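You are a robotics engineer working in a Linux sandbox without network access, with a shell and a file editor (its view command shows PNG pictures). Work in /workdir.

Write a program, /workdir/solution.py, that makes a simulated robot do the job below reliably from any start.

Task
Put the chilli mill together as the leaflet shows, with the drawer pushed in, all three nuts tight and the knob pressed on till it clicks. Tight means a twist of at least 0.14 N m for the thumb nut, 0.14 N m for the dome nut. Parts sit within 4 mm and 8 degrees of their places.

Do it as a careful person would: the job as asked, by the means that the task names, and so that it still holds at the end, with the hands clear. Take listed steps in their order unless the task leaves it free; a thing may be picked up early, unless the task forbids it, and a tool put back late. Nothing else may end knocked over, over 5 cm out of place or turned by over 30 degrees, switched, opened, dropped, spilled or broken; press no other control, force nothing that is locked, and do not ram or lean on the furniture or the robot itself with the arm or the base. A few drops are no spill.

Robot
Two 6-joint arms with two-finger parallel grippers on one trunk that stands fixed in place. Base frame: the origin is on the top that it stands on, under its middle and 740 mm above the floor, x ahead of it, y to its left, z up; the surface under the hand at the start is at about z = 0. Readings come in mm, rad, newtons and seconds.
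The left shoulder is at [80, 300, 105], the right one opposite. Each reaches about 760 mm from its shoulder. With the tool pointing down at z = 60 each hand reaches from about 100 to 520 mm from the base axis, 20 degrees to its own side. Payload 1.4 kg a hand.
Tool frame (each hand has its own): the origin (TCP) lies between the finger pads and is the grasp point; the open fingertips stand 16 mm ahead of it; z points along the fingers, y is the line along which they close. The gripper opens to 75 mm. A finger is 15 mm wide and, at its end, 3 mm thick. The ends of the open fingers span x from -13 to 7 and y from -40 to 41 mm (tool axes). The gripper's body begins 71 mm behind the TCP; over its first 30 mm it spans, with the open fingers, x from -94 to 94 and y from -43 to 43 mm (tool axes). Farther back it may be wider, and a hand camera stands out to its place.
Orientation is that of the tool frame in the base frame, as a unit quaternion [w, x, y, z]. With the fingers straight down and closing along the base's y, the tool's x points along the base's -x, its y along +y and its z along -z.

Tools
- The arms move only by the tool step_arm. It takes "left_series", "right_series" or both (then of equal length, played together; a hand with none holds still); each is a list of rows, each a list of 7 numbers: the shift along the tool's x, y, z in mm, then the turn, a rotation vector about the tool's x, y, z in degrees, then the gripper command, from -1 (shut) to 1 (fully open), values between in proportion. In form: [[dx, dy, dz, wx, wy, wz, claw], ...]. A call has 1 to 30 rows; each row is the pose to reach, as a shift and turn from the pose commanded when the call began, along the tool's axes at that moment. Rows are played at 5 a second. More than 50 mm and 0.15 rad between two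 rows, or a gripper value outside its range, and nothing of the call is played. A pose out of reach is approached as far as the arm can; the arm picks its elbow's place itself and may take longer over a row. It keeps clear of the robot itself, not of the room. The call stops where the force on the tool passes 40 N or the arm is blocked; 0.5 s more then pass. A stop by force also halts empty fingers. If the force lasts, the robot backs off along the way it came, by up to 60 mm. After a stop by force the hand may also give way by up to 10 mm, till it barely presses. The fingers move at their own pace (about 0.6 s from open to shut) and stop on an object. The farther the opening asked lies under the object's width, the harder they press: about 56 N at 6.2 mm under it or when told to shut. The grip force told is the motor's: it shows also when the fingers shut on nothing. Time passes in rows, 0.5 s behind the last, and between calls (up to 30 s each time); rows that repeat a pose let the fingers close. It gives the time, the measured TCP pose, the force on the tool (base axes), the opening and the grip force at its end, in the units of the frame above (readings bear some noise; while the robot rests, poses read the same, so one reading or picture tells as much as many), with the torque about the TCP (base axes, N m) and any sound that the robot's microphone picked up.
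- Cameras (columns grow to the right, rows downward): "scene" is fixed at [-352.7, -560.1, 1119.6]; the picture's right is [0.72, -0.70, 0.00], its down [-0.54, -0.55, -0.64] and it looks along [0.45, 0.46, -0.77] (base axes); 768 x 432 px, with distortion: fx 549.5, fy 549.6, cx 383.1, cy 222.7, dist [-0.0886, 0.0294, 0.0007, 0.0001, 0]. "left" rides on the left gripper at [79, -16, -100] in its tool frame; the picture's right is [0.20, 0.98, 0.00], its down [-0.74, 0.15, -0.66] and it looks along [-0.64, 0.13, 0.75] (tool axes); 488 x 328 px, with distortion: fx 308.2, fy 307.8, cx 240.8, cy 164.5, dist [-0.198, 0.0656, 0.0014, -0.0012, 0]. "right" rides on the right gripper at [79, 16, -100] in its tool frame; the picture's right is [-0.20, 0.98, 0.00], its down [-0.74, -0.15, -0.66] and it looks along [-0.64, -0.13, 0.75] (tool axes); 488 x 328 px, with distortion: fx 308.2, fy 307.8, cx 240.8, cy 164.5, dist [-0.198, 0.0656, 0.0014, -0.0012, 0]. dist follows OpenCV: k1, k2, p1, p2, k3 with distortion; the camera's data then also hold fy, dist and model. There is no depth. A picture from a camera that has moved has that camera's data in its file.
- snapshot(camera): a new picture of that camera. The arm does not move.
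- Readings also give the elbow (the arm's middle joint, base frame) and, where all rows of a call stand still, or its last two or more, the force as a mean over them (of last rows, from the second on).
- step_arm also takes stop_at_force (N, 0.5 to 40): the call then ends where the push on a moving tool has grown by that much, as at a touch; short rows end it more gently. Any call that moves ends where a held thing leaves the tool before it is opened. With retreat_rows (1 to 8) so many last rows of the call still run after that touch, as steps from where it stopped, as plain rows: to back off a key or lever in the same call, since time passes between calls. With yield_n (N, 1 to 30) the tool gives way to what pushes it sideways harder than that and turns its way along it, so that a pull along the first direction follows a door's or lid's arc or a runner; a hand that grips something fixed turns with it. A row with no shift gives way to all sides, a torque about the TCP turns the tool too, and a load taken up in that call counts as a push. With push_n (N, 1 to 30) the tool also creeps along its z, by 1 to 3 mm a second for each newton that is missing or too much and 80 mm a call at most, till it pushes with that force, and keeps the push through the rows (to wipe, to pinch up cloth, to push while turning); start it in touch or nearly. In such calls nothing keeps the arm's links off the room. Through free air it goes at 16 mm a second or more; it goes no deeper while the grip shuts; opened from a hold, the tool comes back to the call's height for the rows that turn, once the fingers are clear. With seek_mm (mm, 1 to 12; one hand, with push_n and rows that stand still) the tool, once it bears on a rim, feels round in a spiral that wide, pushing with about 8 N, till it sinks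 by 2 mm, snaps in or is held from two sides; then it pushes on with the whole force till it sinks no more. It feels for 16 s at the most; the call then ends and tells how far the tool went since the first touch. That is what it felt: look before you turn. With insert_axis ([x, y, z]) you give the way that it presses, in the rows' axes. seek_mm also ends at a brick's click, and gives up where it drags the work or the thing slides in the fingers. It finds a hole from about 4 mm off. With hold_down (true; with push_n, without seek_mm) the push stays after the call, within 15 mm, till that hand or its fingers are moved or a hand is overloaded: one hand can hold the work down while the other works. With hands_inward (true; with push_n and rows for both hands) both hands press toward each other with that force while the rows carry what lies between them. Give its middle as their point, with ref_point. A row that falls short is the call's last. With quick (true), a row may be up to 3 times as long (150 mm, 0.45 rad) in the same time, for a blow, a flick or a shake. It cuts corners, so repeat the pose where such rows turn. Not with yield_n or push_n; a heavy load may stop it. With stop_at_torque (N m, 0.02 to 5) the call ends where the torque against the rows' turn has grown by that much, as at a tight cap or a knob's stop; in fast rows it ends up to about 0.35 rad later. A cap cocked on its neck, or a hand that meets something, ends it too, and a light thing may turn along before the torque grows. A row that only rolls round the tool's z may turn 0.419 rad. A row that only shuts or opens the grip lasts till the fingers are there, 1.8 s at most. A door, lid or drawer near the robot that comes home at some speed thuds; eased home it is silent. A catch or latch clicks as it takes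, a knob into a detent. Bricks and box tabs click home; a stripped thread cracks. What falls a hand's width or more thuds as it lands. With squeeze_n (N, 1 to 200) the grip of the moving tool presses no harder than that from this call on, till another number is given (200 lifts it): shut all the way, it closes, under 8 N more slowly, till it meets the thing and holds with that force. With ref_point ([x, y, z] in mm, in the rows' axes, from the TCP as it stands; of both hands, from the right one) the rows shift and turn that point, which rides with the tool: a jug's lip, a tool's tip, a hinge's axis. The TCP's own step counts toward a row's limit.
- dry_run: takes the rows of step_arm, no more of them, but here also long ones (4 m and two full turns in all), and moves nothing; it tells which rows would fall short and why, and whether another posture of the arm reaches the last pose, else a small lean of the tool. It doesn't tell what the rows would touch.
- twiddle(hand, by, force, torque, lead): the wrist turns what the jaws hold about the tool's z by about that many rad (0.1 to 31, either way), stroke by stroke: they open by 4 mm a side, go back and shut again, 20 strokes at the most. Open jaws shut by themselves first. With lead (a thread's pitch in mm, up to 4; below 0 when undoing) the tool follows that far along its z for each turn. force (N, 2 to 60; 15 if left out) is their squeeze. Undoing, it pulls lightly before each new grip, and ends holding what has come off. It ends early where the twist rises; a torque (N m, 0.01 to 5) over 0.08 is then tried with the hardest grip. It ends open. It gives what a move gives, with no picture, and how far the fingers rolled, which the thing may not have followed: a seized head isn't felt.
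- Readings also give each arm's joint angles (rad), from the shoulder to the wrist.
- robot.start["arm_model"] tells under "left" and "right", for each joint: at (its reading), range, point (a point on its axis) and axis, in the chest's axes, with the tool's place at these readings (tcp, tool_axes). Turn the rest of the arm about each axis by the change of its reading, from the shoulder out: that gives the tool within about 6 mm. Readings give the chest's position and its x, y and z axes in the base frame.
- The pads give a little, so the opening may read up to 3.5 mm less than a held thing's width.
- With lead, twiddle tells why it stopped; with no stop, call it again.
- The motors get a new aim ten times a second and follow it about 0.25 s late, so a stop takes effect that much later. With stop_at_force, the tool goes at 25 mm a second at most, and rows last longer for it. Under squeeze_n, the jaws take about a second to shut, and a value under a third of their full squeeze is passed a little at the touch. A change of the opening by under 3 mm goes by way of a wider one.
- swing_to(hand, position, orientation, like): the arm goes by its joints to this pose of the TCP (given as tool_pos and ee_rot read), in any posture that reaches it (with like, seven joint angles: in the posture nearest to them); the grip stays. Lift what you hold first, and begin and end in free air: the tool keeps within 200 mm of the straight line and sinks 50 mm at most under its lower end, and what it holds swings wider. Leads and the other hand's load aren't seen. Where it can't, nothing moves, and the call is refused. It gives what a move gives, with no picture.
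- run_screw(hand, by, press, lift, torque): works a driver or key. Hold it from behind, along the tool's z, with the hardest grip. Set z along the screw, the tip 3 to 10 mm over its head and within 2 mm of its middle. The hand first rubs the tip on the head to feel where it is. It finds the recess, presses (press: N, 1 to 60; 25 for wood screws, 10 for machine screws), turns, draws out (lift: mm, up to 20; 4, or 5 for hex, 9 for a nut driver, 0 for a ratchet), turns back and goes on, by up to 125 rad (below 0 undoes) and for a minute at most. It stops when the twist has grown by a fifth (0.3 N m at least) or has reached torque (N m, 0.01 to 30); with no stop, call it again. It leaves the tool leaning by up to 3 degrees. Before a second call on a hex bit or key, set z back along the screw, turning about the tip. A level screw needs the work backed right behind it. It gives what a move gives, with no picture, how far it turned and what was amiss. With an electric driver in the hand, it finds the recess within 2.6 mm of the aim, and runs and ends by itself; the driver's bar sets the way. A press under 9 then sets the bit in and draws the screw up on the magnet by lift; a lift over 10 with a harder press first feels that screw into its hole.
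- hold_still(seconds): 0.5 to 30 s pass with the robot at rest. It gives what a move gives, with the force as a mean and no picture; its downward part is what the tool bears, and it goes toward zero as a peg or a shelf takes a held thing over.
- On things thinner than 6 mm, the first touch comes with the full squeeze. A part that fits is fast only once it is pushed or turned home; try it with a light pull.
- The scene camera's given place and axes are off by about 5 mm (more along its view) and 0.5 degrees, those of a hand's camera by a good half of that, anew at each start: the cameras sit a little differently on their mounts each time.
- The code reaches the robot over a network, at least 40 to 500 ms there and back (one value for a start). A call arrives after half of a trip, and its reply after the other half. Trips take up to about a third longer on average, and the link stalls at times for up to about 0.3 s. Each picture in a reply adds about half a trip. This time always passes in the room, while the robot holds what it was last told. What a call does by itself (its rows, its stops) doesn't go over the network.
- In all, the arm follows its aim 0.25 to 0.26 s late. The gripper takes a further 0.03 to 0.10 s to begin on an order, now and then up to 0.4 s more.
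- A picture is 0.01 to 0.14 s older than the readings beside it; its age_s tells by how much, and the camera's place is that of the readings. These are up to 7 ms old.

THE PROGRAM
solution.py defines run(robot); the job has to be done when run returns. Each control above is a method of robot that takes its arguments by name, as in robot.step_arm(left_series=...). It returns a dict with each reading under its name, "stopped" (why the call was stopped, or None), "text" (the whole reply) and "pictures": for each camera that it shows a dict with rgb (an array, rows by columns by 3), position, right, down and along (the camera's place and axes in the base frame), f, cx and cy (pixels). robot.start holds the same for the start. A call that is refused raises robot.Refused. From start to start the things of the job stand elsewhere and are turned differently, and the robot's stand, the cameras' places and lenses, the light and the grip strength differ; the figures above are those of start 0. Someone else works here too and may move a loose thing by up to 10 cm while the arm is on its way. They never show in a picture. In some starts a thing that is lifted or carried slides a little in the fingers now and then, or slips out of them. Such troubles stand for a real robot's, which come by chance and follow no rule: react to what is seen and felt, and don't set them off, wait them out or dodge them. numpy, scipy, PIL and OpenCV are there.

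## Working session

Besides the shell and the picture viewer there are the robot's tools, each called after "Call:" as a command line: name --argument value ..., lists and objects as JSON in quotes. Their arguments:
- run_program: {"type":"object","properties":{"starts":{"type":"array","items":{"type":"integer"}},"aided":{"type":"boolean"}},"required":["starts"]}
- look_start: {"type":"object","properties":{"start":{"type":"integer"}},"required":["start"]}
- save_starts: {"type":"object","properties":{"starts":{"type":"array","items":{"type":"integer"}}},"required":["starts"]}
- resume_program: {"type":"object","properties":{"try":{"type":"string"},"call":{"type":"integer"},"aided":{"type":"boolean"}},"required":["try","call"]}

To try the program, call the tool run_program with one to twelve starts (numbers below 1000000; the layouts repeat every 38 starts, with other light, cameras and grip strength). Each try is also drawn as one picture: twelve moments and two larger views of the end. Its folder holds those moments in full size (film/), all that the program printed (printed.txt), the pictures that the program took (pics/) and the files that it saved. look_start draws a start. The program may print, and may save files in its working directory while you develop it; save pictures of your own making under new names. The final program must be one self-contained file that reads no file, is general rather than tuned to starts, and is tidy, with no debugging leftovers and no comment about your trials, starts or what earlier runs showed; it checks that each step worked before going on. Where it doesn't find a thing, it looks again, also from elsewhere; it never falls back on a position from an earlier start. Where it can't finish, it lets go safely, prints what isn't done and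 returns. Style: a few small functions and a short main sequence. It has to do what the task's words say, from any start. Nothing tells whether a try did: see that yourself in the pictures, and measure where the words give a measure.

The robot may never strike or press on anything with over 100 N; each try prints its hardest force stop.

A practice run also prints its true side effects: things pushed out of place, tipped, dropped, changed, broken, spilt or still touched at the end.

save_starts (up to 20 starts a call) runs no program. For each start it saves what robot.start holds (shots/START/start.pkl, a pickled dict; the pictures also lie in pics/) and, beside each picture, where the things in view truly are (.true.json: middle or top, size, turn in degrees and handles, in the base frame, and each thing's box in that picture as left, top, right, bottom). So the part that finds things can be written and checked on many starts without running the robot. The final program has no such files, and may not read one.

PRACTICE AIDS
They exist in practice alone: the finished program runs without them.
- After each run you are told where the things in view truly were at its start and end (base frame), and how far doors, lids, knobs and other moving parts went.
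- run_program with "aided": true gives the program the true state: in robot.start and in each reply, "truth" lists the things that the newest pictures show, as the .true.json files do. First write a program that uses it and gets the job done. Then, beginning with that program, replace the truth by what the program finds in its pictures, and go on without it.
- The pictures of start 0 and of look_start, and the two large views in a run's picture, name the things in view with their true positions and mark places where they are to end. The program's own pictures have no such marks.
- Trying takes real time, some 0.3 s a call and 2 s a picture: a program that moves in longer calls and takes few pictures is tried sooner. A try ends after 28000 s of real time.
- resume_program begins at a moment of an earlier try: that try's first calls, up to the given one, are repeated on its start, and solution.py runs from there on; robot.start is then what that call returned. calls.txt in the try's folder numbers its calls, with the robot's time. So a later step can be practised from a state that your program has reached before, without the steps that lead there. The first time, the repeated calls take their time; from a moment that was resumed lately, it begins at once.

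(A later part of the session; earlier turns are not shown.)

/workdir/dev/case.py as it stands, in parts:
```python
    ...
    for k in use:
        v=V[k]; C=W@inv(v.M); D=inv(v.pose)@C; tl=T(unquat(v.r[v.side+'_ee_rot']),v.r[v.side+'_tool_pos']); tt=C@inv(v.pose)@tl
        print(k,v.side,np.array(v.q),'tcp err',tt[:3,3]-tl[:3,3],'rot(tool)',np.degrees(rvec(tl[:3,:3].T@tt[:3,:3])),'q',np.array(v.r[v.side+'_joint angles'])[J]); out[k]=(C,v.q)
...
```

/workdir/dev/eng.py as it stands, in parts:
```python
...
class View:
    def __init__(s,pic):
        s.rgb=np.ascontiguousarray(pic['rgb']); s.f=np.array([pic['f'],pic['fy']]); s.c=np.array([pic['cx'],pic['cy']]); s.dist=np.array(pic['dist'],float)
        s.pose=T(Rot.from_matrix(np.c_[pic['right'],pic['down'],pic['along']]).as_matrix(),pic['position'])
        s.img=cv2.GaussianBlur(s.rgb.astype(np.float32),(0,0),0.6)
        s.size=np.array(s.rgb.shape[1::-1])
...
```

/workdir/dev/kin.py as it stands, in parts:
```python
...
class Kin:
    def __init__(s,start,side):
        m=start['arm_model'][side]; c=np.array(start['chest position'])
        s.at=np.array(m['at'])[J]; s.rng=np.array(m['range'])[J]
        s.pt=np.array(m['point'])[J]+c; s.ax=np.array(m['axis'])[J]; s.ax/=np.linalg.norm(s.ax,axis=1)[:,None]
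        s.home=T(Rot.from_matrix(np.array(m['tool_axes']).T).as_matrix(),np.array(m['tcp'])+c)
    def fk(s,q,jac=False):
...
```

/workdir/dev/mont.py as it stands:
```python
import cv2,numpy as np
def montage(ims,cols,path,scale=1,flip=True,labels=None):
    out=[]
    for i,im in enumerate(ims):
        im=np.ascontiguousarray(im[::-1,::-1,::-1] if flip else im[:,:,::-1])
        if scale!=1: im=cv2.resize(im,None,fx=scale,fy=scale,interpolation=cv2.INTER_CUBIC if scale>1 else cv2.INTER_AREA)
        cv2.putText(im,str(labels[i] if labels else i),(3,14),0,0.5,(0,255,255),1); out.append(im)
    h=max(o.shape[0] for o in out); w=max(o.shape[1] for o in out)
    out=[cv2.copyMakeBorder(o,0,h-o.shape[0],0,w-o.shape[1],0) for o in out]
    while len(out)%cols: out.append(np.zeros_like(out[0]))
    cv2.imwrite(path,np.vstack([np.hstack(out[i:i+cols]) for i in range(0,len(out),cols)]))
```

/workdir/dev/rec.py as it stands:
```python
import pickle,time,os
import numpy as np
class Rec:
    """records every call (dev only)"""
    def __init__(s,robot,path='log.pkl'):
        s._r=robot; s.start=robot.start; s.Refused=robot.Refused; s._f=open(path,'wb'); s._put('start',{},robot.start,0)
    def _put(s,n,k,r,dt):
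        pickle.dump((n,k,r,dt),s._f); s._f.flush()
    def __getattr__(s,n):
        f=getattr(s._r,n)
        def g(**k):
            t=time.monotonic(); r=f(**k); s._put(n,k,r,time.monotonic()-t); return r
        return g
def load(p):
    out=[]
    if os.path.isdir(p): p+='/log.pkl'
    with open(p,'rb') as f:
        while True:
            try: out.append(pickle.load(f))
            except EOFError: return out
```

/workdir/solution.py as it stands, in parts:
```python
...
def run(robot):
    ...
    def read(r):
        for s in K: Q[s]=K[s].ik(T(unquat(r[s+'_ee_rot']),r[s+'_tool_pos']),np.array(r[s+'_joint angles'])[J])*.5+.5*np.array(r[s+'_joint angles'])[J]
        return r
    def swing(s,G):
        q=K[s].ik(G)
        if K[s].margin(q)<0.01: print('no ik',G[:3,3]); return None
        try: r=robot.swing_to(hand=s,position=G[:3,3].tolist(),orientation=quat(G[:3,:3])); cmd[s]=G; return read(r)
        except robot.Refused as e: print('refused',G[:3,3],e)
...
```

View /workdir/runs/005_start3/film.png

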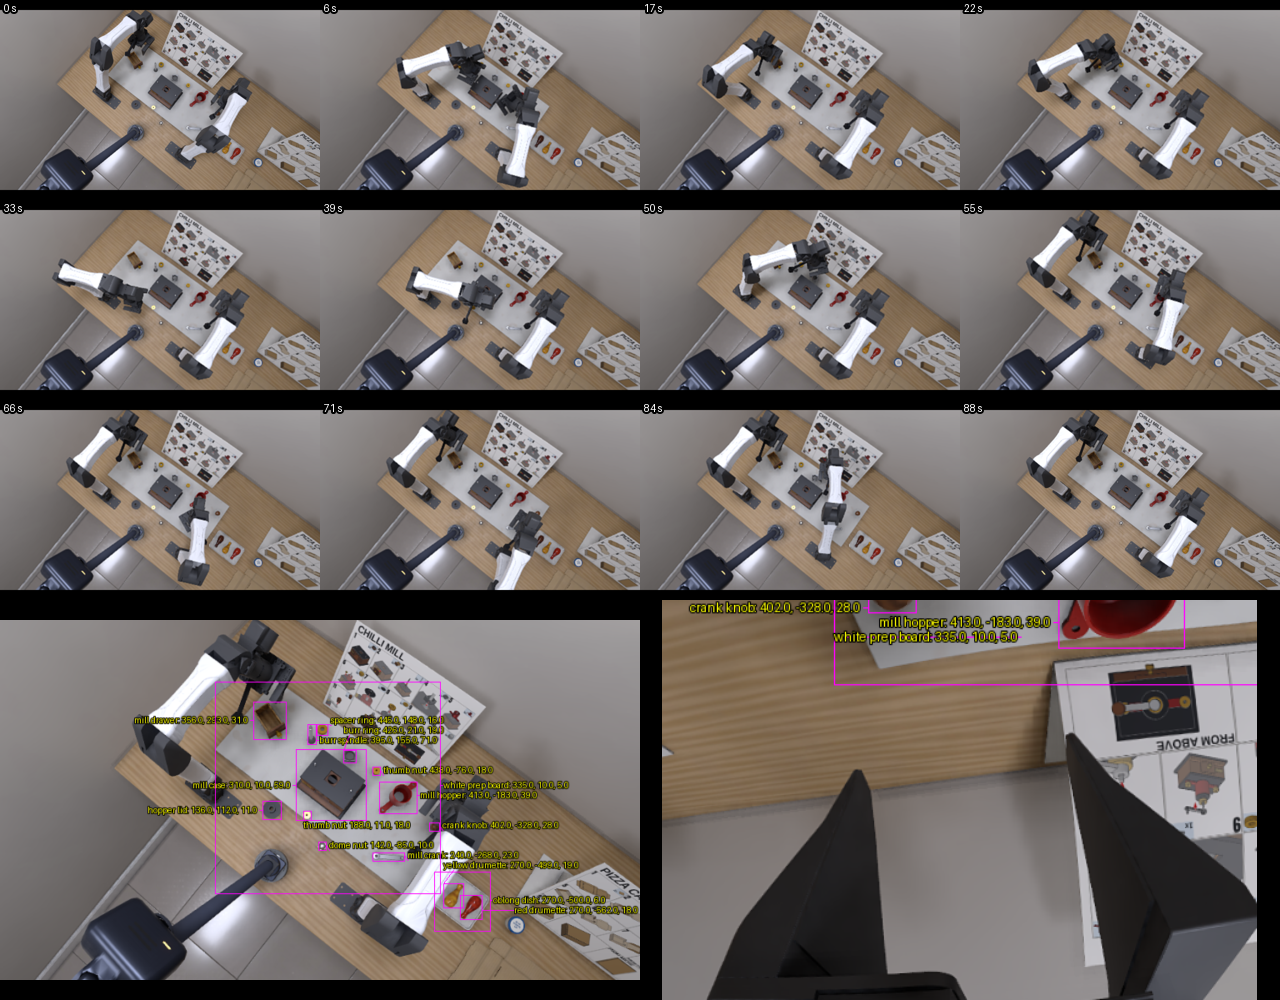

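```bash
mkdir -p /workdir/dev/src && cd /workdir/dev/src && cat > 10_geometry.py <<'E'
"""Puts the chilli mill together as its leaflet shows.

Lengths are in mm and poses are 4 x 4 matrices. A twist is a shift followed by a rotation vector
in degrees, like a row of step_arm. Things are located by fitting their edges to the pictures.
"""
from dataclasses import dataclass, field
from functools import cached_property

import cv2
import numpy as np
from numpy.linalg import inv, norm
from scipy.spatial.transform import Rotation


class Trouble(Exception):
    """A step did not work."""


# ---------------------------------------------------------------- geometry

def unit(v):
    return v / np.maximum(norm(v, axis=-1, keepdims=True), 1e-9)


def frame(axes, origin):
    pose = np.zeros(np.shape(axes)[:-2] + (4, 4))
    pose[..., :3, :3], pose[..., :3, 3], pose[..., 3, 3] = axes, origin, 1
    return pose


def twist(x):
    x = np.asarray(x, float)
    axes = Rotation.from_rotvec(x.reshape(-1, 6)[:, 3:], degrees=True).as_matrix()
    return frame(axes.reshape(x.shape[:-1] + (3, 3)), x[..., :3])


def untwist(pose):
    turn = Rotation.from_matrix(pose[..., :3, :3].reshape(-1, 3, 3)).as_rotvec(degrees=True)
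    return np.concatenate([pose[..., :3, 3], turn.reshape(pose.shape[:-2] + (3,))], -1)


def move(x=0, y=0, z=0, roll=0, pitch=0, yaw=0):
    """The pose of a twist; arrays give an array of poses."""
    return twist(np.stack(np.broadcast_arrays(x, y, z, roll, pitch, yaw), -1))


def apply(pose, points):
    return points @ np.swapaxes(pose[..., :3, :3], -1, -2) + pose[..., None, :3, 3]


def spread(*sigmas):
    return np.diag(np.square(sigmas, dtype=float))


def lean(pose):
    """Degrees between a pose's z and the vertical."""
    return np.degrees(np.arccos(np.clip(pose[..., 2, 2], -1, 1)))


def heading(pose):
    return np.degrees(np.arctan2(pose[..., 1, 0] - pose[..., 0, 1], pose[..., 0, 0] + pose[..., 1, 1]))


def wrap(angle, period=360):
    return (angle + period / 2) % period - period / 2


E
cat > 20_shapes.py <<'E'
# ---------------------------------------------------------------- shapes

def lathe(*profile, at=(0, 0, 0), sides=32):
    """A solid of revolution from (radius, height) pairs; six sides give a hexagon by its flats."""
    angle = np.arange(sides) * 2 * np.pi / sides
    grow = 1 / np.cos(np.pi / sides) ** (1 if sides == 6 else 0.6)
    ring = grow * np.c_[np.cos(angle), np.sin(angle), 0 * angle]
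    return np.array([r * ring + (0, 0, z) for r, z in profile]) + at


def tube(inner, outer, z0, z1, **options):
    return lathe((inner, z0), (outer, z0), (outer, z1), (inner, z1), (inner, z0), **options)


def loft(*rectangles):
    """A solid through rectangles given as (x0, x1, y0, y1, z)."""
    return np.array([[(x0, y0, z), (x1, y0, z), (x1, y1, z), (x0, y1, z)]
                     for x0, x1, y0, y1, z in rectangles], float)


def box(x0, x1, y0, y1, z0, z1):
    middle = ((x0 + x1) / 2,) * 2 + ((y0 + y1) / 2,) * 2
    return loft((*middle, z0), (x0, x1, y0, y1, z0), (x0, x1, y0, y1, z1), (*middle, z1))


def mouth(radius, z, **options):
    """The rim of a hole in a flat top."""
    return lathe((radius + 1, z + 0.02), (radius, z + 0.02), (radius, z - 0.5), **options)


def along_x(solid):
    return solid[..., [2, 0, 1]]


def hidden(points, faces):
    """Which points lie behind one of the faces, seen from the origin."""
    normal = np.cross(faces[:, 2] - faces[:, 0], faces[:, 3] - faces[:, 1])
    depth = (normal * faces[:, 0]).sum(1)
    front = depth < -1e-6
    faces, normal, depth = faces[front], normal[front], depth[front]
    ray = unit(points)
    behind = (points - 0.7 * ray) @ normal.T < depth
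    for k in range(4):
        behind &= ray @ np.cross(faces[:, k], faces[:, k - 1]).T >= -1e-9
    return behind.any(1)


class Shape:
    """Solids as faces that hide, edge pieces that show and rounded blocks to keep clear of."""

    def __init__(self, *solids, step=1.5):
        faces, edges = [], []
        for rings in solids:
            onward = np.roll(rings, -1, 1)
            quads = np.stack([rings[:-1], onward[:-1], onward[1:], rings[1:]], 2)
            normal = unit(np.cross(quads[:, :, 2] - quads[:, :, 0], quads[:, :, 3] - quads[:, :, 1]))
            faces.append(quads.reshape(-1, 4, 3))
            edges.append(np.stack([rings[:-1], rings[1:], normal, np.roll(normal, 1, 1)], 2).reshape(-1, 4, 3))
            n = len(normal) - (not np.allclose(rings[0], rings[-1]))
            edges.append(np.stack([rings[1:], onward[1:], normal, np.roll(normal, -1, 0)], 2)[:n].reshape(-1, 4, 3))
        self.faces = np.concatenate(faces)
        start, end, left, right = np.concatenate(edges).transpose(1, 0, 2)
        bend = (left * right).sum(1)
        count = np.ceil(norm(end - start, axis=1) / step - 1e-3).astype(int) * (bend < 0.9999)
        edge = np.repeat(np.arange(len(count)), count)
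        self.pieces = (end - start)[edge] / count[edge, None]
        rank = np.arange(len(edge)) - (np.cumsum(count) - count)[edge]
        self.points = start[edge] + (rank[:, None] + 0.5) * self.pieces
        self.normals, self.sharp = np.stack([left[edge], right[edge]]), bend[edge] < 0.8
        low, high = (np.array([end(s, axis=(0, 1)) for s in solids]) for end in (np.min, np.max))
        round_ = np.array([s.shape[1] > 4 and np.ptp(s[0, :, 2]) == np.ptp(s[1, :, 2]) == 0 for s in solids])
        self.blocks = (low + high) / 2, (high - low) / 2, round_ * (high - low)[:, 1] / 2
        self.middle = (low.min(0) + high.max(0)) / 2
        self.radius = norm(self.points - self.middle, axis=1).max()

    def outline(self, eye):
        """Indices of the edge pieces that show from eye, and which of them lie on the silhouette."""
        facing = (self.normals * unit(eye - self.points)).sum(2)
        rim = (facing[0] > 0) != (facing[1] > 0)
        index = np.flatnonzero(rim | self.sharp & (facing > 0.05).all(0))
        return index[~hidden(self.points[index] - eye, self.faces - eye)]

    def distance(self, points):
        """Signed distance of points from the blocks."""
        nearest = np.inf
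        for middle, half, corner in zip(*self.blocks):
            x, y, z = (abs(points[..., k] - middle[k]) - half[k] for k in range(3))
            flat = corner_distance(x + corner, y + corner) - corner
            nearest = np.minimum(nearest, corner_distance(flat, z))
        return nearest


def corner_distance(a, b):
    return np.sqrt(np.maximum(a, 0) ** 2 + np.maximum(b, 0) ** 2) + np.minimum(np.maximum(a, b), 0)


def case_shape():
    plate = loft((-54, 54, -79, 79, 72.3), (-55.4, 55.4, -80.8, 80.8, 72.3), (-55.4, 55.4, -80.8, 80.8, 79.5),
                 (-18.7, 18.7, -18.7, 18.7, 79.5), (-18.7, 18.7, -18.7, 18.7, 72.3), (0, 0, 0, 0, 72.3))
    body = along_x(loft((-29.3, 29.3, 22, 60.3, 35), (-29.3, 29.3, 22, 60.3, -54.8),
                        (-79.5, 79.5, 21.99, 72.29, -54.8), (-79.5, 79.5, 21.99, 72.29, 54.8), (0, 0, 50, 50, 54.8)))
    plinth = loft(*[(d - 76, 64 - d, d - 90, 90 - d, z) for d, z in
                    [(9, 0), (3, 0), (0.9, 0.9), (0, 3), (0, 4.5), (0.9, 6.6), (3, 7.5), (20, 7.5)]])
    studs = [lathe((3.9, 79.51), (2.9, 79.51), (2.9, 97), (1.9, 98), (0, 98), at=(0, y, 0), sides=16) for y in (66, -66)]
    return Shape(plate, body, box(-73.5, 54.8, -79.5, 79.5, 7.5, 22), plinth, *studs, mouth(14.3, 72.3), step=3)


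def drawer_shape():
    tray = loft((0, 0, 0, 0, 0), (-25, 65, -28, 28, 0), (-25, 65, -28, 28, 36), (-24.9, 61, -24, 24, 36),
                (-24.9, 61, -24, 24, 5), (0, 0, 0, 0, 5))
    pull = along_x(lathe((0, -53.7), (6.7, -53.7), (8.7, -51.7), (8.7, -42.8), (4.6, -42.8), (4.6, -32.5), sides=20))
    return Shape(tray, box(-32.5, -25, -33, 33, 0, 41), pull + (0, 0, 22.5), step=2.5)


def finger_shape(side):
    return Shape(loft(*[(x0, x1, *sorted((side * y0, side * y1)), z) for x0, x1, y0, y1, z in [
        (0, 0, 9, 9, -62), (-71.9, 6.6, 3.7, 27.7, -62), (-28.7, 6.7, 0.57, 7.2, -13),
        (-5.2, 6.5, -0.3, 2.6, 13.6), (0, 0, 1, 1, 13.6)]]))


CASE = case_shape()
BOARD = Shape(box(-160, 160, -380, 380, 0, 10), step=8)
FINGERS = {side: finger_shape(side) for side in (1, -1)}
PALM = Shape(box(-94, 12, -50, 50, -82, -58), step=50)


@dataclass(frozen=True, eq=False)
class Kind:
    """A kind of part. Its frame is upright as fitted, with z through the place where it is gripped."""
    name: str
    shape: Shape
    symmetry: int           # yaws that look alike
    width: float            # between the fingers
    heights: tuple          # of the finger pads
    grip_step: int = 10     # degrees between the directions it can be gripped from


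DRAWER = Kind('drawer', drawer_shape(), 1, 56, (22, 28), 180)
SPINDLE = Kind('spindle', Shape(
    lathe((0, 0), (14, 0), (14, 5), (6.5, 22), (0, 22)), lathe((6, 22), (6, 99.2), (5.4, 99.8), (0, 99.8)),
    lathe((4, 99.8), (4, 109.5), (0, 109.5), sides=6),
    lathe((3, 109.5), (3, 121), (2, 122), (0, 122), sides=16)), 6, 12, (80,))
RING = Kind('burr ring', Shape(box(-18, 18, -18, 18, 0, 17.5), mouth(14.5, 17.5)), 4, 36, (14, 16), 90)
HOPPER = Kind('hopper', Shape(
    lathe((0, 0), (29, 0), (29, 58.3), (26.6, 58.3), (25.6, 25), (0, 25)), box(-8.7, 8.7, -61, 61, 0, 4.29),
    *[tube(3.3, 11, 0, 4.3, at=(0, y, 0), sides=20) for y in (66, -66)], step=2), 2, 58, (42, 48))
NUT = Kind('thumb nut', Shape(lathe((3, 0), (7.7, 0), (7.7, 5.1)), tube(3, 12.25, 5.1, 15.1)), 36, 24.5, (10, 12))
LID = Kind('lid', Shape(tube(6.5, 26, 0, 5), tube(6.5, 29.7, 5, 7),
                        lathe((13, 7.01), (12.1, 7.01), (12.1, 20.3), (6.5, 20.3), (6.5, 7))), 36, 24.2, (16, 18))
SPACER = Kind('spacer ring', Shape(tube(6.5, 16.6, 0, 10.6)), 36, 33.2, (7.5, 9))
CRANK = Kind('crank', Shape(
    lathe((0, 0), (10.8, 0), (10.8, 11.4), (0, 11.4)), mouth(4.25, 11.4, sides=6)[..., [1, 0, 2]] * (-1, 1, 1),
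    box(-6.8, 6.8, -86, -5, 0.01, 5.3),
    lathe((4.9, 5.31), (3.9, 5.31), (3.9, 25.2), (2.9, 26.2), (0, 26.2), at=(0, -78.5, 0), sides=16)), 1, 21.6, (8, 9.5))
DOME = Kind('dome nut', Shape(lathe((0, 0), (12.4, 0), (12.4, 13), (9.7, 17.4), (4.65, 20), (0, 20.2))), 36, 24.8, (8, 10))
KNOB = Kind('knob', Shape(lathe((0, 0), (9.6, 0), (11.75, 12), (14.07, 23), (13.8, 28.6), (10.4, 34.1), (0, 35.1))),
            36, 28, (23, 26))


@dataclass(eq=False)
class Thing:
    shape: Shape
    pose: np.ndarray
    kind: Kind = None

    @property
    def middle(self):
        return apply(self.pose, self.shape.middle)[0]

    def distance(self, points):
        return self.shape.distance((points - self.pose[:3, 3]) @ self.pose[:3, :3])


E
cat > 30_vision.py <<'E'
# ---------------------------------------------------------------- seeing

class View:
    """A picture and the pose of its camera."""

    def __init__(self, picture):
        self.rgb = np.asarray(picture['rgb'], np.float32)
        self.smooth = cv2.GaussianBlur(self.rgb, (0, 0), 0.6)
        self.size = np.array(self.rgb.shape[1::-1])
        self.focus = np.array([picture['f'], picture.get('fy', picture['f'])])
        self.centre = np.array([picture['cx'], picture['cy']])
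        self.distortion = np.array(picture.get('dist', np.zeros(5)), float)
        axes = np.c_[picture['right'], picture['down'], picture['along']]
        self.pose = frame(Rotation.from_matrix(axes).as_matrix(), picture['position'])
        self.cover = []     # the robot's own parts in the picture

    def project(self, points):
        """Pixels of points in the camera's frame."""
        x, y = (points[..., k] / np.maximum(points[..., 2], 1) for k in (0, 1))
        r = np.minimum(x * x + y * y, 2)
        k1, k2, p1, p2, k3 = self.distortion
        gain = 1 + r * (k1 + r * (k2 + r * k3))
        return self.centre + self.focus * np.stack([x * gain + 2 * p1 * x * y + p2 * (r + 2 * x * x),
                                                    y * gain + 2 * p2 * x * y + p1 * (r + 2 * y * y)], -1)

    def pixels(self, points):
        return self.project(apply(inv(self.pose), points))

    def inside(self, pixels, margin=3):
        return ((pixels > margin) & (pixels < self.size - 1 - margin)).all(-1)

    def sample(self, image, pixels):
        return cv2.remap(image, np.float32(pixels), None, cv2.INTER_CUBIC, borderMode=cv2.BORDER_REPLICATE)

    @cached_property
    def grain(self):
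        """The direction of the edges as (cos, sin) of twice their normal's angle; zero where there is none."""
        image = 2 * np.sqrt(self.smooth + 15)
        gx, gy = cv2.Sobel(image, -1, 1, 0, scale=1 / 8), cv2.Sobel(image, -1, 0, 1, scale=1 / 8)
        xx, yy, xy = (gx * gx).sum(2), (gy * gy).sum(2), (gx * gy).sum(2)
        power = xx + yy
        floor = cv2.GaussianBlur(power, (0, 0), 2) * 0.3 + 0.25 + 4 * np.median(power)
        return np.dstack([xx - yy, 2 * xy]) / (power + floor)[..., None]

    def support(self, pixels, normals):
        """How well the picture has edges across these normals, from -1 to 1."""
        grain = self.sample(self.grain, pixels)
        return grain[..., 0] * (normals[:, 0] ** 2 - normals[:, 1] ** 2) + grain[..., 1] * 2 * normals.prod(1)

    def nearest_edges(self, pixels, normals, sigma):
        """Offset along each normal of the likeliest edge, and its strength from 0 to 1."""
        offset = np.arange(-np.ceil(2.5 * sigma) - 1.5, np.ceil(2.5 * sigma) + 1.6, 0.5)
        line = pixels[:, None] + offset[:, None] * normals[:, None]
        sideways = normals[:, None, ::-1] * (1, -1)
        colour = sum(self.sample(self.smooth, line + k * sideways) for k in (-1, 0, 1)) / 3
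        slope = norm(colour[:, 2:] - colour[:, :-2], axis=2)
        before, peak, after = slope[:, :-2], slope[:, 1:-1], slope[:, 2:]
        place = offset[2:-2] + np.clip((before - after) / np.minimum(before - 2 * peak + after, -1e-6), -1, 1) / 4
        strength = peak / np.sqrt(colour[:, 2:-2].mean(2).clip(0) + 15) * (peak >= before) * (peak > after)
        best = np.arange(len(pixels)), np.argmax(np.minimum(strength, 3) * np.exp(-0.3 * (place / sigma) ** 2), 1)
        return place[best], np.minimum(strength[best] / 1.5, 1) ** 2

    def unhidden(self, points, things):
        """Which points are in the picture and not behind any of the things."""
        eye = self.pose[:3, 3]
        local = apply(inv(self.pose), points)
        seen = self.inside(self.project(local)) & (local[:, 2] > 20)
        rays = unit(points - eye)
        for thing in things:
            towards = thing.middle - eye
            near = seen & (norm(np.cross(rays, towards), axis=1) < thing.shape.radius)
            if near.any():
                seen[near] = ~hidden(points[near] - eye, apply(thing.pose, thing.shape.faces) - eye)
        return seen

    def edges(self, things, others=()):
        """The edge pieces of things that show, as an array of (middle, extent)."""
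        found = []
        for thing in things:
            index = thing.shape.outline((inv(thing.pose) @ self.pose)[:3, 3])
            points = apply(thing.pose, thing.shape.points[index])
            seen = self.unhidden(points, [t for t in (*things, *others, *self.cover) if t is not thing])
            found.append(np.stack([points, thing.shape.pieces[index] @ thing.pose[:3, :3].T], 1)[seen])
        return np.concatenate(found)


@dataclass
class Fit:
    """How far edges had to move about their pivot to meet the picture."""
    twist: np.ndarray
    spread: np.ndarray
    support: float = 0      # mean over the edges
    length: float = 0       # of the edges, in pixels


def fit_edges(view, edges, pivot, prior, guesses=2):
    """Move edges by a twist about pivot, with covariance prior, till they lie on those of the picture."""
    if len(edges) < 8:
        return Fit(np.zeros(6), prior)
    camera = inv(view.pose) @ pivot
    ends = apply(inv(pivot), np.stack([edges[:, 0], edges[:, 0] + 0.1 * edges[:, 1]]))

    def place(x):
        pixels, ahead = view.project(apply(camera @ twist(x), ends))
        nudged = view.project(apply(camera @ twist(x + 0.01 * np.eye(6)), ends[0]))
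        lengths = 10 * norm(ahead - pixels, axis=1)
        return pixels, unit(ahead - pixels)[:, ::-1] * (1, -1), lengths, (nudged - pixels).transpose(1, 2, 0) / 0.01

    def refine(x, sigma):
        for sigma in (*np.geomspace(sigma, 0.8, 3 + int(sigma)), 0.6, 0.6):
            pixels, normals, lengths, slopes = place(x)
            offset, strength = view.nearest_edges(pixels, normals, sigma)
            across = np.einsum('nk,nkj->nj', normals, slopes)
            weight = strength * np.minimum(lengths, 8) / 8 / (sigma ** 2 + offset ** 2) * view.inside(pixels)
            information = across.T * weight @ across + inv(prior)
            x = x + np.linalg.solve(information, across.T @ (weight * offset) - np.linalg.solve(prior, x))
        pixels, normals, lengths, _ = place(x)
        support = view.support(pixels[None], normals)[0] @ lengths / lengths.sum()
        return Fit(x, inv(information), support, lengths.sum())

    pixels, normals, lengths, slopes = place(np.zeros(6))
    mean = np.average(slopes, 0, lengths)
    roam = mean @ prior @ mean.T + 0.25 * np.eye(2)
    gain = prior @ mean.T @ inv(roam)
    rest = np.einsum('nki,ij,nkj->n', slopes, prior - gain @ mean @ prior, slopes)
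    sigma = np.clip(np.sqrt(np.average(rest, 0, lengths)), 1.2, 6)
    fits = [refine(gain @ s, sigma) for s in best_shifts(view, pixels, normals, lengths, roam, sigma, guesses)]
    return max(fits, key=lambda f: f.support - 0.004 * f.twist @ np.linalg.solve(prior, f.twist))


def best_shifts(view, pixels, normals, lengths, roam, blur, count):
    """The shifts in the picture, of covariance roam, that bring the most edge pieces onto edges."""
    reach = int(min(3 * np.sqrt(roam.diagonal().max()) + 1, 90))
    low = np.floor(pixels.min(0)).astype(int)
    column, row = (np.round(pixels).astype(int) - low).T
    pattern = np.zeros((row.max() + 1, column.max() + 1, 2), np.float32)
    np.add.at(pattern, (row, column),
              np.c_[normals[:, 0] ** 2 - normals[:, 1] ** 2, 2 * normals.prod(1)] * lengths[:, None] / lengths.sum())
    padded = cv2.copyMakeBorder(view.grain, *[reach] * 4, cv2.BORDER_CONSTANT)
    window = padded[low[1]:low[1] + len(pattern) + 2 * reach, low[0]:low[0] + pattern.shape[1] + 2 * reach]
    score = cv2.GaussianBlur(cv2.matchTemplate(window, pattern, cv2.TM_CCORR), (0, 0), blur / 2)
    shifts = np.dstack(np.meshgrid(*[np.arange(-reach, reach + 1)] * 2))
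    score = np.float32(score * np.exp(-0.03 * np.einsum('abi,ij,abj->ab', shifts, inv(roam), shifts)))
    peaks = score >= cv2.dilate(score, np.ones((5, 5)))
    return shifts[peaks][np.argsort(-score[peaks])[:count]]


def fit_thing(view, thing, prior, others=(), pivot=None, rounds=2, guesses=2):
    """The pose near thing.pose that fits the picture best, and that fit."""
    pivot = move(*thing.middle) if pivot is None else pivot
    moved = Thing(thing.shape, thing.pose)
    x = np.zeros(6)
    for k in range(rounds):
        edges = view.edges([moved], [t for t in others if t is not thing])
        back = pivot @ inv(twist(x)) @ inv(pivot)
        edges = np.stack([apply(back, edges[:, 0]), edges[:, 1] @ back[:3, :3].T], 1)
        fit = fit_edges(view, edges, pivot, prior, guesses)
        x = fit.twist
        moved.pose = pivot @ twist(x) @ inv(pivot) @ thing.pose
    return moved.pose, fit


E
```

```text
(no output)
```

```bash
cd /workdir/dev/src && python - <<'E'
import re
s=open('20_shapes.py').read()
s=s.replace("mouth(4.25, 11.4, sides=6)[..., [1, 0, 2]] * (-1, 1, 1),","mouth(4.25, 11.4, sides=6),")
s=s.replace('''and which of them lie on the silhouette."""''','''"""''').replace('show from eye, """','show from eye."""')
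open('20_shapes.py','w').write(s)
s=open('30_vision.py').read()
s=s.replace('def fit_edges(view, edges, pivot, prior, guesses=2):','def fit_edges(view, edges, pivot, prior, guesses=2, start=None):')
s=s.replace('''    pixels, normals, lengths, slopes = place(np.zeros(6))
''','''    if start is not None:
        return refine(start, 1.5)
    pixels, normals, lengths, slopes = place(np.zeros(6))
''')
a=s.index('def fit_thing')
s=s[:a]+'''def fit_thing(view, thing, prior, others=(), pivot=None, guesses=2):
    """The pose near thing.pose that fits the picture best, and that fit."""
    pivot = move(*thing.middle) if pivot is None else pivot
    others = [t for t in others if t is not thing]
    fit = fit_edges(view, view.edges([thing], others), pivot, prior, guesses)
    change = pivot @ twist(fit.twist) @ inv(pivot)
    edges = view.edges([Thing(thing.shape, change @ thing.pose)], others)
    edges = np.stack([apply(inv(change), edges[:, 0]), edges[:, 1] @ change[:3, :3]], 1)
    fit = fit_edges(view, edges, pivot, prior, start=fit.twist)
    return pivot @ twist(fit.twist) @ inv(pivot) @ thing.pose, fit


'''
open('30_vision.py','w').write(s)
E
cat > 40_arm.py <<'E'
# ---------------------------------------------------------------- arms

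PAD = 9                     # the middle of the finger pads lies this far ahead of the TCP
OPEN = 75
AXES = (2, 1, 1, 1, 0, 2)   # of the joints: swivel, shoulder, elbow, wrist pitch, wrist yaw, roll


def spin(axis, angle):
    """Poses turned about one coordinate axis by angles in radians."""
    pose = np.zeros(np.shape(angle) + (4, 4)) + np.eye(4)
    a, b = (axis + 1) % 3, (axis + 2) % 3
    pose[..., a, a] = pose[..., b, b] = np.cos(angle)
    pose[..., b, a], pose[..., a, b] = np.sin(angle), -np.sin(angle)
    return pose


def hand_balls(side, opening):
    """The hand as rows of (x, y, z, radius, room wanted) in the tool's frame."""
    balls = []
    for z, count in ((13.2, 4), (8, 4), (2, 4), (-5, 5), (-13, 5), (-24, 5), (-38, 5), (-54, 4)):
        radius = np.interp(z, (-62, -13, 13.6), (14, 3.6, 1.5))
        back = np.interp(z, (-62, -13, 13.6), (-72, -29, -7))
        balls += [(x, y * (opening / 2 + radius), z, radius, np.interp(z, (-30, 13), (12, 4)))
                  for x in np.linspace(back + radius, 7 - radius, count) for y in (1, -1)]
    balls += [(x, y, -86, 20, 14) for x in (-78, -44, -8) for y in (-30, 0, 30)]
    balls += [(-44, 0, z, 38, 15) for z in (-115, -160)]
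    y = -16 if side == 'left' else 16
    return np.array(balls + [(79, y, -100, 16, 14), (55, y, -108, 9, 12), (30, y, -116, 9, 12), (5, y, -124, 9, 12)])


class Arm:
    """One arm: its kinematics, the errors of its readings as learnt from pictures, and its moves."""

    def __init__(self, robot, side):
        self.robot, self.side = robot, side
        model, chest = robot.start['arm_model'][side], np.array(robot.start['chest position'])
        joints = [0, 1, 3, 4, 5, 6]
        points, axes = np.array(model['point'])[joints] + chest, np.array(model['axis'])[joints]
        tool = frame(Rotation.from_matrix(np.transpose(model['tool_axes'])).as_matrix(), model['tcp'] + chest)
        wrist = points[4] + axes[4] * ((points[5] - points[4]) @ axes[4])
        self.base = points[0] * (1, 1, 0)
        self.shoulder = norm((points[1] - self.base)[:2]), points[1, 2]
        self.lengths = norm(np.diff([*points[1:4], wrist], axis=0), axis=1)
        self.offset = (tool[:3, 3] - wrist) @ tool[:3, :3]
        self.links = [move(*self.base), move(self.shoulder[0], 0, self.shoulder[1]), move(self.lengths[0]),
                      move(self.lengths[1]), move(self.lengths[2], pitch=90), move()]
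        self.read = self.inverse(tool)
        ranges = np.array(model['range'])[joints]
        middle = (self.read + ranges.mean(1) - np.array(model['at'])[joints]) * (0, 1, 1, 1, 0, 0)
        self.limits = middle - np.ptp(ranges, axis=1) / 2, middle + np.ptp(ranges, axis=1) / 2

        self.stated_mount = inv(tool) @ View(robot.start['pictures'][side]).pose
        self.mount, self.mount_spread = self.stated_mount, spread(2, 2, 3.5, 0.2, 0.2, 0.2)
        # Errors: joint offsets, sag of the pitch joints, place of the base, and a rest that varies with posture.
        self.error = np.zeros(18)
        self.error_spread = spread(*[0.02] * 6, *[0.015] * 3, 6, 6, 3, *[0.004] * 6)
        self.sighted_at = self.read
        self.drag = np.array([6, 20, 22, 20, 18, 14]) / 1000    # by how much friction keeps a joint behind its aim
        self.aim = None
        self.claw, self.opening = 1.0, robot.start[side + '_width']
        self.load, self.grip = None, None                       # the thing held, and its pose in the tool's frame

    def chain(self, joints):
        """The frames of the six joints and of the tool."""
        frames, pose = [], np.eye(4)
        for k, link in enumerate(self.links):
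            pose = pose @ link @ spin(AXES[k], joints[..., k])
            frames.append(pose)
        return frames + [pose @ move(*self.offset)]

    def forward(self, joints):
        return self.chain(joints)[-1]

    def inverse(self, tool):
        """Joint angles for tool poses; the elbow is straight for a pose out of reach."""
        x, y, z = np.moveaxis(apply(tool, -self.offset[None])[..., 0, :] - self.base, -1, 0)
        swivel = np.arctan2(y, x)
        local = spin(2, -swivel) @ tool
        pitch = np.arctan2(-local[..., 2, 2], local[..., 0, 2])
        yaw = np.arcsin(np.clip(-local[..., 1, 2], -1, 1))
        roll = np.arctan2(local[..., 1, 0], local[..., 1, 1])
        upper, fore, hand = self.lengths
        out, down = np.hypot(x, y) - self.shoulder[0] - hand * np.cos(pitch), self.shoulder[1] - z - hand * np.sin(pitch)
        elbow = np.arccos(np.clip((out ** 2 + down ** 2 - upper ** 2 - fore ** 2) / (2 * upper * fore), -1, 1))
        shoulder = np.arctan2(down, out) - np.arctan2(fore * np.sin(elbow), upper + fore * np.cos(elbow))
        return np.stack([swivel, shoulder, elbow, pitch - shoulder - elbow, yaw, roll], -1)

    def bias(self, read, error):
        """True joint angles less their readings."""
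        reach = self.lengths * np.cos(np.cumsum(read[..., 1:4], -1)) * (1, 1, 2)
        bias = error[..., :6] + error[..., 12:] + 0 * read
        bias[..., 1:4] += error[..., 6:9] * np.cumsum(reach[..., ::-1], -1)[..., ::-1] / 300
        return bias

    def tool_at(self, read, error=None):
        """Where the tool truly is at these readings."""
        error = self.error if error is None else error
        tool = self.forward(read + self.bias(read, error))
        tool[..., :3, 3] += error[..., 9:12]
        return tool

    def joints_for(self, tool):
        """The readings at which the tool is truly at these poses."""
        true = self.inverse(move(*-self.error[9:12]) @ tool)
        return true - self.bias(true - self.bias(true, self.error), self.error)

    def nearest(self, tool):
        """Joints for the tool's place, leaning the tool as far as the joint limits ask."""
        for _ in range(5):
            joints = np.clip(self.joints_for(tool), self.limits[0] + 0.06, self.limits[1] - 0.06)
            tool = frame(self.tool_at(joints)[..., :3, :3], tool[..., :3, 3])
        return joints

    def slack(self, joints):
        return np.minimum(joints - self.limits[0], self.limits[1] - joints)

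    @property
    def tool(self):
        return self.tool_at(self.read)

    def balls(self, joints, opening):
        """Middles, radii and room wanted of balls that cover the hand and the arm."""
        frames = self.chain(joints + self.bias(joints, self.error))
        hand = hand_balls(self.side, opening)
        middles = [apply(frames[6], hand[:, :3])]
        middles += [apply(frames[k], np.outer(np.linspace(0.25, 1, 4), (self.lengths[k - 1], 0, 0))) for k in (1, 2)]
        return (np.concatenate(middles, -2) + self.error[9:12],
                np.r_[hand[:, 3], [45] * 8], np.r_[hand[:, 4], [20] * 8])

    def call(self, control, **arguments):
        """Use one of the robot's controls and take in its readings."""
        reply = getattr(self.robot, control)(**arguments)
        axes = Rotation.from_quat(np.roll(reply[self.side + '_ee_rot'], -1)).as_matrix()
        self.read = self.inverse(frame(axes, reply[self.side + '_tool_pos']))
        self.opening = reply[self.side + '_width']
        if self.load:
            self.load.pose = self.tool @ self.grip
        if reply['stopped']:
            self.aim = None
        return reply

    def command(self, aims, claws=None, **options):
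        """Send joint aims as they are, in rows short enough for step_arm."""
        claws = np.broadcast_to(self.claw if claws is None else claws, len(aims))
        if self.aim is None:
            here = self.forward(self.read)
            self.call('swing_to', hand=self.side, position=here[:3, 3].tolist(),
                      orientation=np.roll(Rotation.from_matrix(here[:3, :3]).as_quat(), 1).tolist())
            self.aim = self.inverse(here)
        rows, last = [], self.aim
        for aim, claw in zip(np.clip(aims, self.limits[0] + 0.003, self.limits[1] - 0.003), claws):
            count = int(strides(self.forward(np.linspace(last, aim, 9))).sum() * 1.15) + 1
            rows += [(joints, claw) for joints in np.linspace(last, aim, count + 1)[1:]]
            last = aim
        for first in range(0, len(rows), 30):
            joints, claws = map(np.array, zip(*rows[first:first + 30]))
            series = np.c_[untwist(inv(self.forward(self.aim)) @ self.forward(joints)), claws]
            self.aim, self.claw = joints[-1], claws[-1]
            reply = self.call('step_arm', **{self.side + '_series': series.tolist()}, **options)
            if reply['stopped']:
                break
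        return reply

    def follow(self, path, claws=None, **options):
        """Go through joint readings, aiming ahead by what friction takes."""
        path = np.atleast_2d(path)
        way = np.diff(path, axis=0, prepend=self.read[None])
        return self.command(path + self.drag * np.clip(way / 0.001, -1, 1), claws, **options)

    def line(self, goal, speed=100):
        """Joints for rows along a straight line to a tool pose, at about that many mm a second."""
        start = self.tool
        change = untwist(inv(start) @ goal)
        count = int(max(norm(change[:3]), 3 * norm(change[3:])) * 5 / speed) + 1
        return self.joints_for(start @ twist(np.outer(np.arange(1, count + 1) / count, change)))

    def set_opening(self, opening, **options):
        return self.command([self.read] * 2, np.clip(2 * opening / OPEN - 1, -1, 1), **options)

    def snapshot(self):
        view = View(self.robot.snapshot(camera=self.side)['pictures'][self.side])
        self.read = self.inverse(view.pose @ inv(self.stated_mount))
        self.anchor(view)
        return view

    def anchor(self, view):
        """Place the camera, the fingers and the load where the arm is now believed to be."""
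        tool = self.tool
        view.pose = tool @ self.mount
        view.cover = [Thing(shape, tool @ move(y=side * self.opening / 2)) for side, shape in FINGERS.items()]
        view.cover.append(Thing(PALM, tool))
        if self.load:
            self.load.pose = tool @ self.grip

    def sight_fingers(self, view):
        """Learn from the fingers' edges how the camera sits on the hand."""
        edges = view.edges(view.cover[:2])
        edges = edges[apply(inv(self.tool), edges[:, 0])[:, 2] > -50]
        fit = fit_edges(view, edges, view.pose, self.mount_spread)
        if fit.support > 0.3:
            self.mount, self.mount_spread = self.mount @ inv(twist(fit.twist)), fit.spread + spread(*[0.1] * 3, *[0.02] * 3)
            self.anchor(view)
        return fit

    def sight(self, view, fixed, others):
        """Learn the arm's errors from where fixed things show."""
        keep = np.exp(-norm(self.read - self.sighted_at) / 0.5)
        fade = np.r_[np.ones(12), [keep] * 6]
        error = self.error * fade
        known = fade[:, None] * self.error_spread * fade
        known[12:, 12:] += np.eye(6) * (0.004 ** 2 * (1 - keep ** 2) + 0.002 ** 2)
        tool = self.tool_at(self.read, error)
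        slopes = -untwist(inv(tool) @ self.tool_at(self.read, error + 1e-4 * np.eye(18))).T / 1e-4
        prior = slopes @ known @ slopes.T
        self.error, self.error_spread, self.sighted_at = error, known, self.read
        self.anchor(view)
        fit = fit_edges(view, view.edges(fixed, others), tool, prior)
        if fit.support > 0.3 and fit.length > 250:
            gain = known @ slopes.T @ inv(prior)
            self.error = error + gain @ fit.twist
            self.error_spread = known - gain @ (prior - fit.spread) @ gain.T
            self.anchor(view)
        return fit


def strides(tools):
    """The steps between tool poses as shares of the longest row that step_arm takes."""
    steps = untwist(inv(tools[:-1]) @ tools[1:])
    return np.maximum(norm(steps[:, :3], axis=1) / 50, norm(steps[:, 3:], axis=1) / 8.5)


E
cat > ../build.py <<'E'
import glob
open('/workdir/dev/mill.py','w').write(''.join(open(f).read() for f in sorted(glob.glob('/workdir/dev/src/*.py'))).rstrip()+'\n')
E
cd .. && python build.py && cat > /tmp/t1.py <<'E'
import sys,time; sys.path.insert(0,'/workdir/dev')
from rec import load
import mill; from mill import *
from mont import montage
np.set_printoptions(precision=2,suppress=True,linewidth=170)
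L=load('/workdir/runs/004_start3')+load('/workdir/runs/005_start3')[1:]
class R: start=L[0][2]
A={s:Arm(R,s) for s in('left','right')}
a=A['left']; print(a.lengths,a.offset,a.shoulder,a.base,a.read,a.limits)
q=a.read+np.random.randn(5,6)*.2; print(abs(a.inverse(a.forward(q))-q).max())
case=Thing(CASE,move(316,10,10)); last=None
for n,k,r,dt in L:
    if 'left_width' in r: last=r
    if n=='snapshot':
        s=k['camera']
        if s=='scene': continue
        a=A[s]; a.opening=last[s+'_width']; R.snapshot=staticmethod(lambda camera:r); t=time.time(); v=a.snapshot(); f=a.sight_fingers(v); t1=time.time(); g=a.sight(v,[case],[])
        print(s,'%.2f %d'%(f.support,f.length),untwist(inv(a.stated_mount)@a.mount),'| %.2f %d'%(g.support,g.length),g.twist,'%.2f %.2f'%(t1-t,time.time()-t1))
for a in A.values(): print(a.error[:9]*1000,a.error[9:12],np.sqrt(a.error_spread.diagonal())[:9]*1000)
E
export OMP_NUM_THREADS=1 OPENBLAS_NUM_THREADS=1; python /tmp/t1.py
```

```text
[263.98 252.28  73.98] [ 44.01  -0.03 166.29] (np.float64(20.00224987345173), np.float64(105.0)) [ 60.1 300.1   0. ] [-0.01 -1.14  1.09  1.62  0.02 -0.02] (array([-2.8 , -3.11, -0.21, -1.3 , -1.54, -2.06]), array([2.8 , 0.49, 2.81, 1.78, 1.54, 2.06]))
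1.3322676295501878e-15
left 0.66 856 [ 3.55  0.98  0.93 -0.02  0.03  0.04] | 0.72 1387 [-0.01  3.   -2.87 -0.88  0.41  0.67] 0.08 0.08
left 0.66 856 [ 3.66  1.02  0.94 -0.   -0.01  0.05] | 0.68 1288 [-1.08 -1.98 -0.52  0.32 -0.31 -0.4 ] 0.04 0.04
left 0.64 856 [ 3.71  1.03  0.9   0.   -0.03  0.07] | 0.65 1415 [-0.59  0.41 -0.31  0.14  0.03  0.18] 0.04 0.04
left 0.58 856 [ 3.7   1.01  0.9  -0.01 -0.03  0.07] | 0.73 975 [-0.58 -0.82  1.6   0.03  0.08  0.77] 0.04 0.04
left 0.70 856 [ 3.72  1.01  0.91 -0.01 -0.04  0.07] | 0.65 1608 [-0.58  0.26  0.36  0.    0.01 -0.53] 0.04 0.03
left 0.69 856 [ 3.72  1.05  0.9  -0.01 -0.04  0.06] | 0.71 1238 [-1.17  1.45 -0.07 -0.25  0.   -0.53] 0.04 0.05
left 0.68 856 [ 3.76  1.03  0.9  -0.   -0.05  0.07] | 0.67 1088 [ 0.49 -1.08  1.2   0.25  0.33  0.5 ] 0.04 0.04
left 0.75 856 [ 3.81  1.03  0.87 -0.01 -0.08  0.07] | 0.60 1631 [-2.58  0.61  0.38  0.16 -0.33 -0.49] 0.04 0.05
left 0.73 856 [ 3.83  1.03  0.88 -0.01 -0.08  0.08] | 0.73 1389 [-3.02  1.47 -1.32  0.08 -0.26 -0.7 ] 0.04 0.04
left 0.71 856 [ 3.84  1.04  0.87 -0.01 -0.08  0.08] | 0.65 1019 [-0.66 -1.27  2.2   0.4  -0.05  0.78] 0.04 0.04
right 0.78 881 [-1.96 -1.88  3.04  0.19 -0.   -0.06] | 0.71 1498 [ 4.16 -6.18 -2.16 -1.56  1.3   0.74] 0.07 0.09
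right 0.60 887 [-1.95 -1.8   3.02  0.23 -0.   -0.05] | 0.75 1279 [-0.54  3.06 -0.84 -0.38 -0.23  0.22] 0.04 0.04
right 0.61 888 [-1.92 -1.76  3.05  0.25 -0.01 -0.06] | 0.68 1361 [-0.95  0.26  0.05 -0.06 -0.18  0.13] 0.04 0.03
right 0.75 888 [-1.93 -1.78  3.06  0.25 -0.02 -0.06] | 0.78 997 [ 0.45  0.43  0.83 -0.23  0.11 -0.73] 0.04 0.03
right 0.76 887 [-1.94 -1.74  3.01  0.27 -0.01 -0.06] | 0.69 1520 [-0.04  0.6   1.42 -0.14  0.06  0.46] 0.05 0.04
right 0.78 887 [-1.94 -1.73  3.03  0.27 -0.01 -0.06] | 0.75 1049 [-1.1  -0.98  0.34  0.14 -0.08  0.38] 0.04 0.04
right 0.79 887 [-1.93 -1.74  3.04  0.27 -0.01 -0.06] | 0.75 1076 [ 0.14  1.66  0.1  -0.45  0.27 -0.91] 0.04 0.04
right 0.75 887 [-1.94 -1.73  3.02  0.27 -0.01 -0.06] | 0.66 1485 [-2.38 -0.37  1.32 -0.13 -0.31  0.67] 0.05 0.05
right 0.71 887 [-1.95 -1.73  3.03  0.27 -0.01 -0.06] | 0.76 1330 [-2.61 -2.13 -0.05  0.21 -0.22  0.68] 0.04 0.04
right 0.79 887 [-1.94 -1.73  3.04  0.27 -0.02 -0.06] | 0.74 1058 [-0.    1.44  1.76 -0.45 -0.21 -0.77] 0.05 0.04
right 0.80 887 [-1.93 -1.72  3.02  0.27 -0.01 -0.06] | 0.71 631 [ 1.41 -0.02  0.99 -0.04  0.25  0.33] 0.04 0.04
right 0.78 887 [-1.93 -1.73  3.02  0.27 -0.01 -0.06] | 0.71 610 [-0.    0.21  0.02  0.03  0.01  0.03] 0.05 0.02
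right 0.81 887 [-1.93 -1.73  3.03  0.26 -0.01 -0.06] | 0.71 613 [-0.05  0.06  0.02  0.02 -0.    0.  ] 0.04 0.02
left 0.71 856 [ 3.83  1.03  0.89 -0.01 -0.08  0.09] | 0.00 0 [0. 0. 0. 0. 0. 0.] 0.04 0.00
left 0.66 856 [ 3.84  1.01  0.9  -0.02 -0.08  0.1 ] | 0.55 284 [ 1.18  0.09  2.25  0.25  0.48 -0.16] 0.04 0.02
left 0.68 856 [ 3.83  1.02  0.89 -0.02 -0.08  0.1 ] | 0.00 0 [0. 0. 0. 0. 0. 0.] 0.04 0.00
left 0.68 856 [ 3.82  1.01  0.89 -0.02 -0.07  0.1 ] | 0.00 0 [0. 0. 0. 0. 0. 0.] 0.04 0.01
left 0.69 856 [ 3.82  1.    0.89 -0.03 -0.07  0.1 ] | 0.00 0 [0. 0. 0. 0. 0. 0.] 0.04 0.00
left 0.69 856 [ 3.83  1.    0.89 -0.03 -0.07  0.1 ] | 0.63 402 [ 2.56 -1.86  2.41  0.15  0.86  0.65] 0.04 0.02
left 0.72 856 [ 3.82  0.99  0.89 -0.03 -0.07  0.1 ] | 0.68 473 [-0.17  0.72  1.37 -0.04  0.   -0.13] 0.04 0.03
left 0.73 856 [ 3.82  0.99  0.9  -0.03 -0.07  0.1 ] | 0.00 0 [0. 0. 0. 0. 0. 0.] 0.04 0.01
left 0.71 856 [ 3.82  0.99  0.93 -0.01 -0.08  0.09] | 0.60 1186 [ 1.09 -1.19  0.11  0.02  0.34  0.76] 0.05 0.04
left 0.64 856 [ 3.83  1.01  0.91 -0.02 -0.08  0.09] | 0.64 1078 [ 0.21 -1.34  2.09  0.09  0.29  0.41] 0.04 0.04
left 0.60 856 [ 3.84  1.01  0.9  -0.02 -0.07  0.1 ] | 0.59 578 [-0.32 -1.66  0.7   0.17  0.12  0.21] 0.04 0.03
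left 0.61 856 [ 3.8   1.04  0.88 -0.02 -0.07  0.1 ] | 0.49 1018 [-0.54 -0.78 -2.34 -0.29 -0.47  0.5 ] 0.04 0.04
left 0.63 856 [ 3.81  1.    0.86 -0.03 -0.06  0.09] | 0.42 1171 [-0.87  0.14 -0.35  0.03 -0.43 -0.04] 0.04 0.05
left 0.73 856 [ 3.82  1.04  0.88 -0.02 -0.07  0.1 ] | 0.47 1336 [-1.32 -3.2  -1.96  0.41 -0.01  0.75] 0.04 0.04
left 0.58 856 [ 3.86  1.01  0.88 -0.04 -0.07  0.1 ] | 0.56 2763 [-2.31 -2.72  1.01  0.5  -0.22 -0.22] 0.04 0.05
left 0.63 856 [ 3.83  1.02  0.84 -0.04 -0.06  0.12] | 0.56 2549 [-1.8  -0.27  0.13 -0.01 -0.5   0.32] 0.05 0.04
left 0.57 856 [ 3.86  1.04  0.84 -0.06 -0.07  0.11] | 0.53 2890 [ 1.25  0.78 -0.79  0.06  0.42 -0.09] 0.04 0.04
left 0.59 855 [ 3.75  1.07  0.8  -0.08 -0.07  0.13] | 0.53 2316 [-1.7   1.18 -1.66 -0.03 -0.38  0.19] 0.04 0.05
left 0.63 854 [ 3.74  1.1   0.73 -0.1  -0.06  0.16] | 0.46 2257 [-2.86 -2.07 -1.98  0.31 -0.88 -0.17] 0.04 0.05
left 0.60 855 [ 3.73  1.07  0.74 -0.11 -0.06  0.17] | 0.46 2003 [-2.46 -1.98 -1.64  0.29 -0.29  0.04] 0.04 0.05
left 0.66 855 [ 3.82  0.99  0.78 -0.09 -0.06  0.15] | 0.82 525 [ 0.43 -2.03 -2.55 -0.2   0.06  0.37] 0.05 0.03
left 0.69 855 [ 3.84  0.95  0.81 -0.09 -0.07  0.15] | 0.73 1163 [-0.12 -1.76 -0.24  0.03  0.23  0.79] 0.05 0.04
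right 0.63 887 [-1.94 -1.72  3.02  0.26 -0.02 -0.06] | 0.49 351 [-0.49  2.36 -0.24 -0.26 -0.05 -0.14] 0.04 0.02
right 0.70 887 [-1.91 -1.71  3.    0.26 -0.02 -0.06] | 0.00 0 [0. 0. 0. 0. 0. 0.] 0.04 0.01
right 0.61 887 [-1.91 -1.76  3.02  0.25 -0.02 -0.08] | 0.55 618 [-3.49 -0.06  3.38 -0.07 -0.16 -0.45] 0.04 0.03
right 0.65 887 [-1.91 -1.73  3.01  0.26 -0.02 -0.07] | 0.00 0 [0. 0. 0. 0. 0. 0.] 0.04 0.01
right 0.66 887 [-1.91 -1.75  3.02  0.26 -0.03 -0.07] | 0.54 289 [ 2.05  0.37  0.55 -0.11  0.41 -0.04] 0.04 0.02
right 0.69 887 [-1.9  -1.74  2.99  0.25 -0.03 -0.07] | 0.48 85 [ 1.02 -1.33  1.38  0.22  0.43  0.28] 0.04 0.02
right 0.77 887 [-1.92 -1.74  3.    0.25 -0.03 -0.08] | 0.71 95 [-2.32 -0.8  -2.09  0.31 -0.7  -0.03] 0.04 0.02
right 0.71 887 [-1.91 -1.73  2.99  0.25 -0.03 -0.08] | 0.00 0 [0. 0. 0. 0. 0. 0.] 0.04 0.01
right 0.72 887 [-1.92 -1.72  2.99  0.26 -0.02 -0.07] | 0.44 781 [-0.41  1.54  1.62 -0.5   0.2  -0.66] 0.05 0.05
right 0.65 887 [-1.91 -1.72  2.94  0.26 -0.02 -0.07] | 0.55 188 [ 0.23 -1.93  0.53  0.45  0.1   0.37] 0.04 0.02
right 0.70 887 [-1.92 -1.7   2.95  0.26 -0.02 -0.07] | 0.55 1486 [ 1.97  0.55 -1.82  0.03 -0.09 -0.36] 0.04 0.05
right 0.67 887 [-1.96 -1.77  2.95  0.26 -0.02 -0.05] | 0.51 1605 [-0.17  0.61 -1.1  -0.19 -0.37  0.01] 0.04 0.06
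right 0.76 887 [-1.91 -1.72  2.97  0.25 -0.03 -0.06] | 0.00 0 [0. 0. 0. 0. 0. 0.] 0.05 0.00
right 0.77 887 [-1.89 -1.73  3.    0.25 -0.03 -0.06] | 0.00 0 [0. 0. 0. 0. 0. 0.] 0.04 0.01
right 0.58 887 [-1.89 -1.75  2.98  0.25 -0.04 -0.06] | 0.93 163 [-1.01 -0.66 -1.03  0.02 -0.3   0.09] 0.04 0.02
right 0.73 887 [-1.91 -1.74  3.01  0.27 -0.03 -0.06] | 0.70 352 [-0.58 -0.3  -0.68  0.06 -0.11 -0.27] 0.04 0.03
[  5.1   -0.89   7.32 -10.04  13.64 -12.18  -2.26   1.1   17.27] [-1.16  0.12 -1.33] [ 2.31  6.31 10.02  4.58  1.26  2.17  5.05  9.63 10.5 ]
[  4.06   3.31 -12.72 -10.04  31.64  -3.3    1.62  -2.77   0.71] [-7.52  3.39 -2.77] [ 2.78  6.62 10.93  5.56  1.64  2.6   5.29 10.37 11.68]
```

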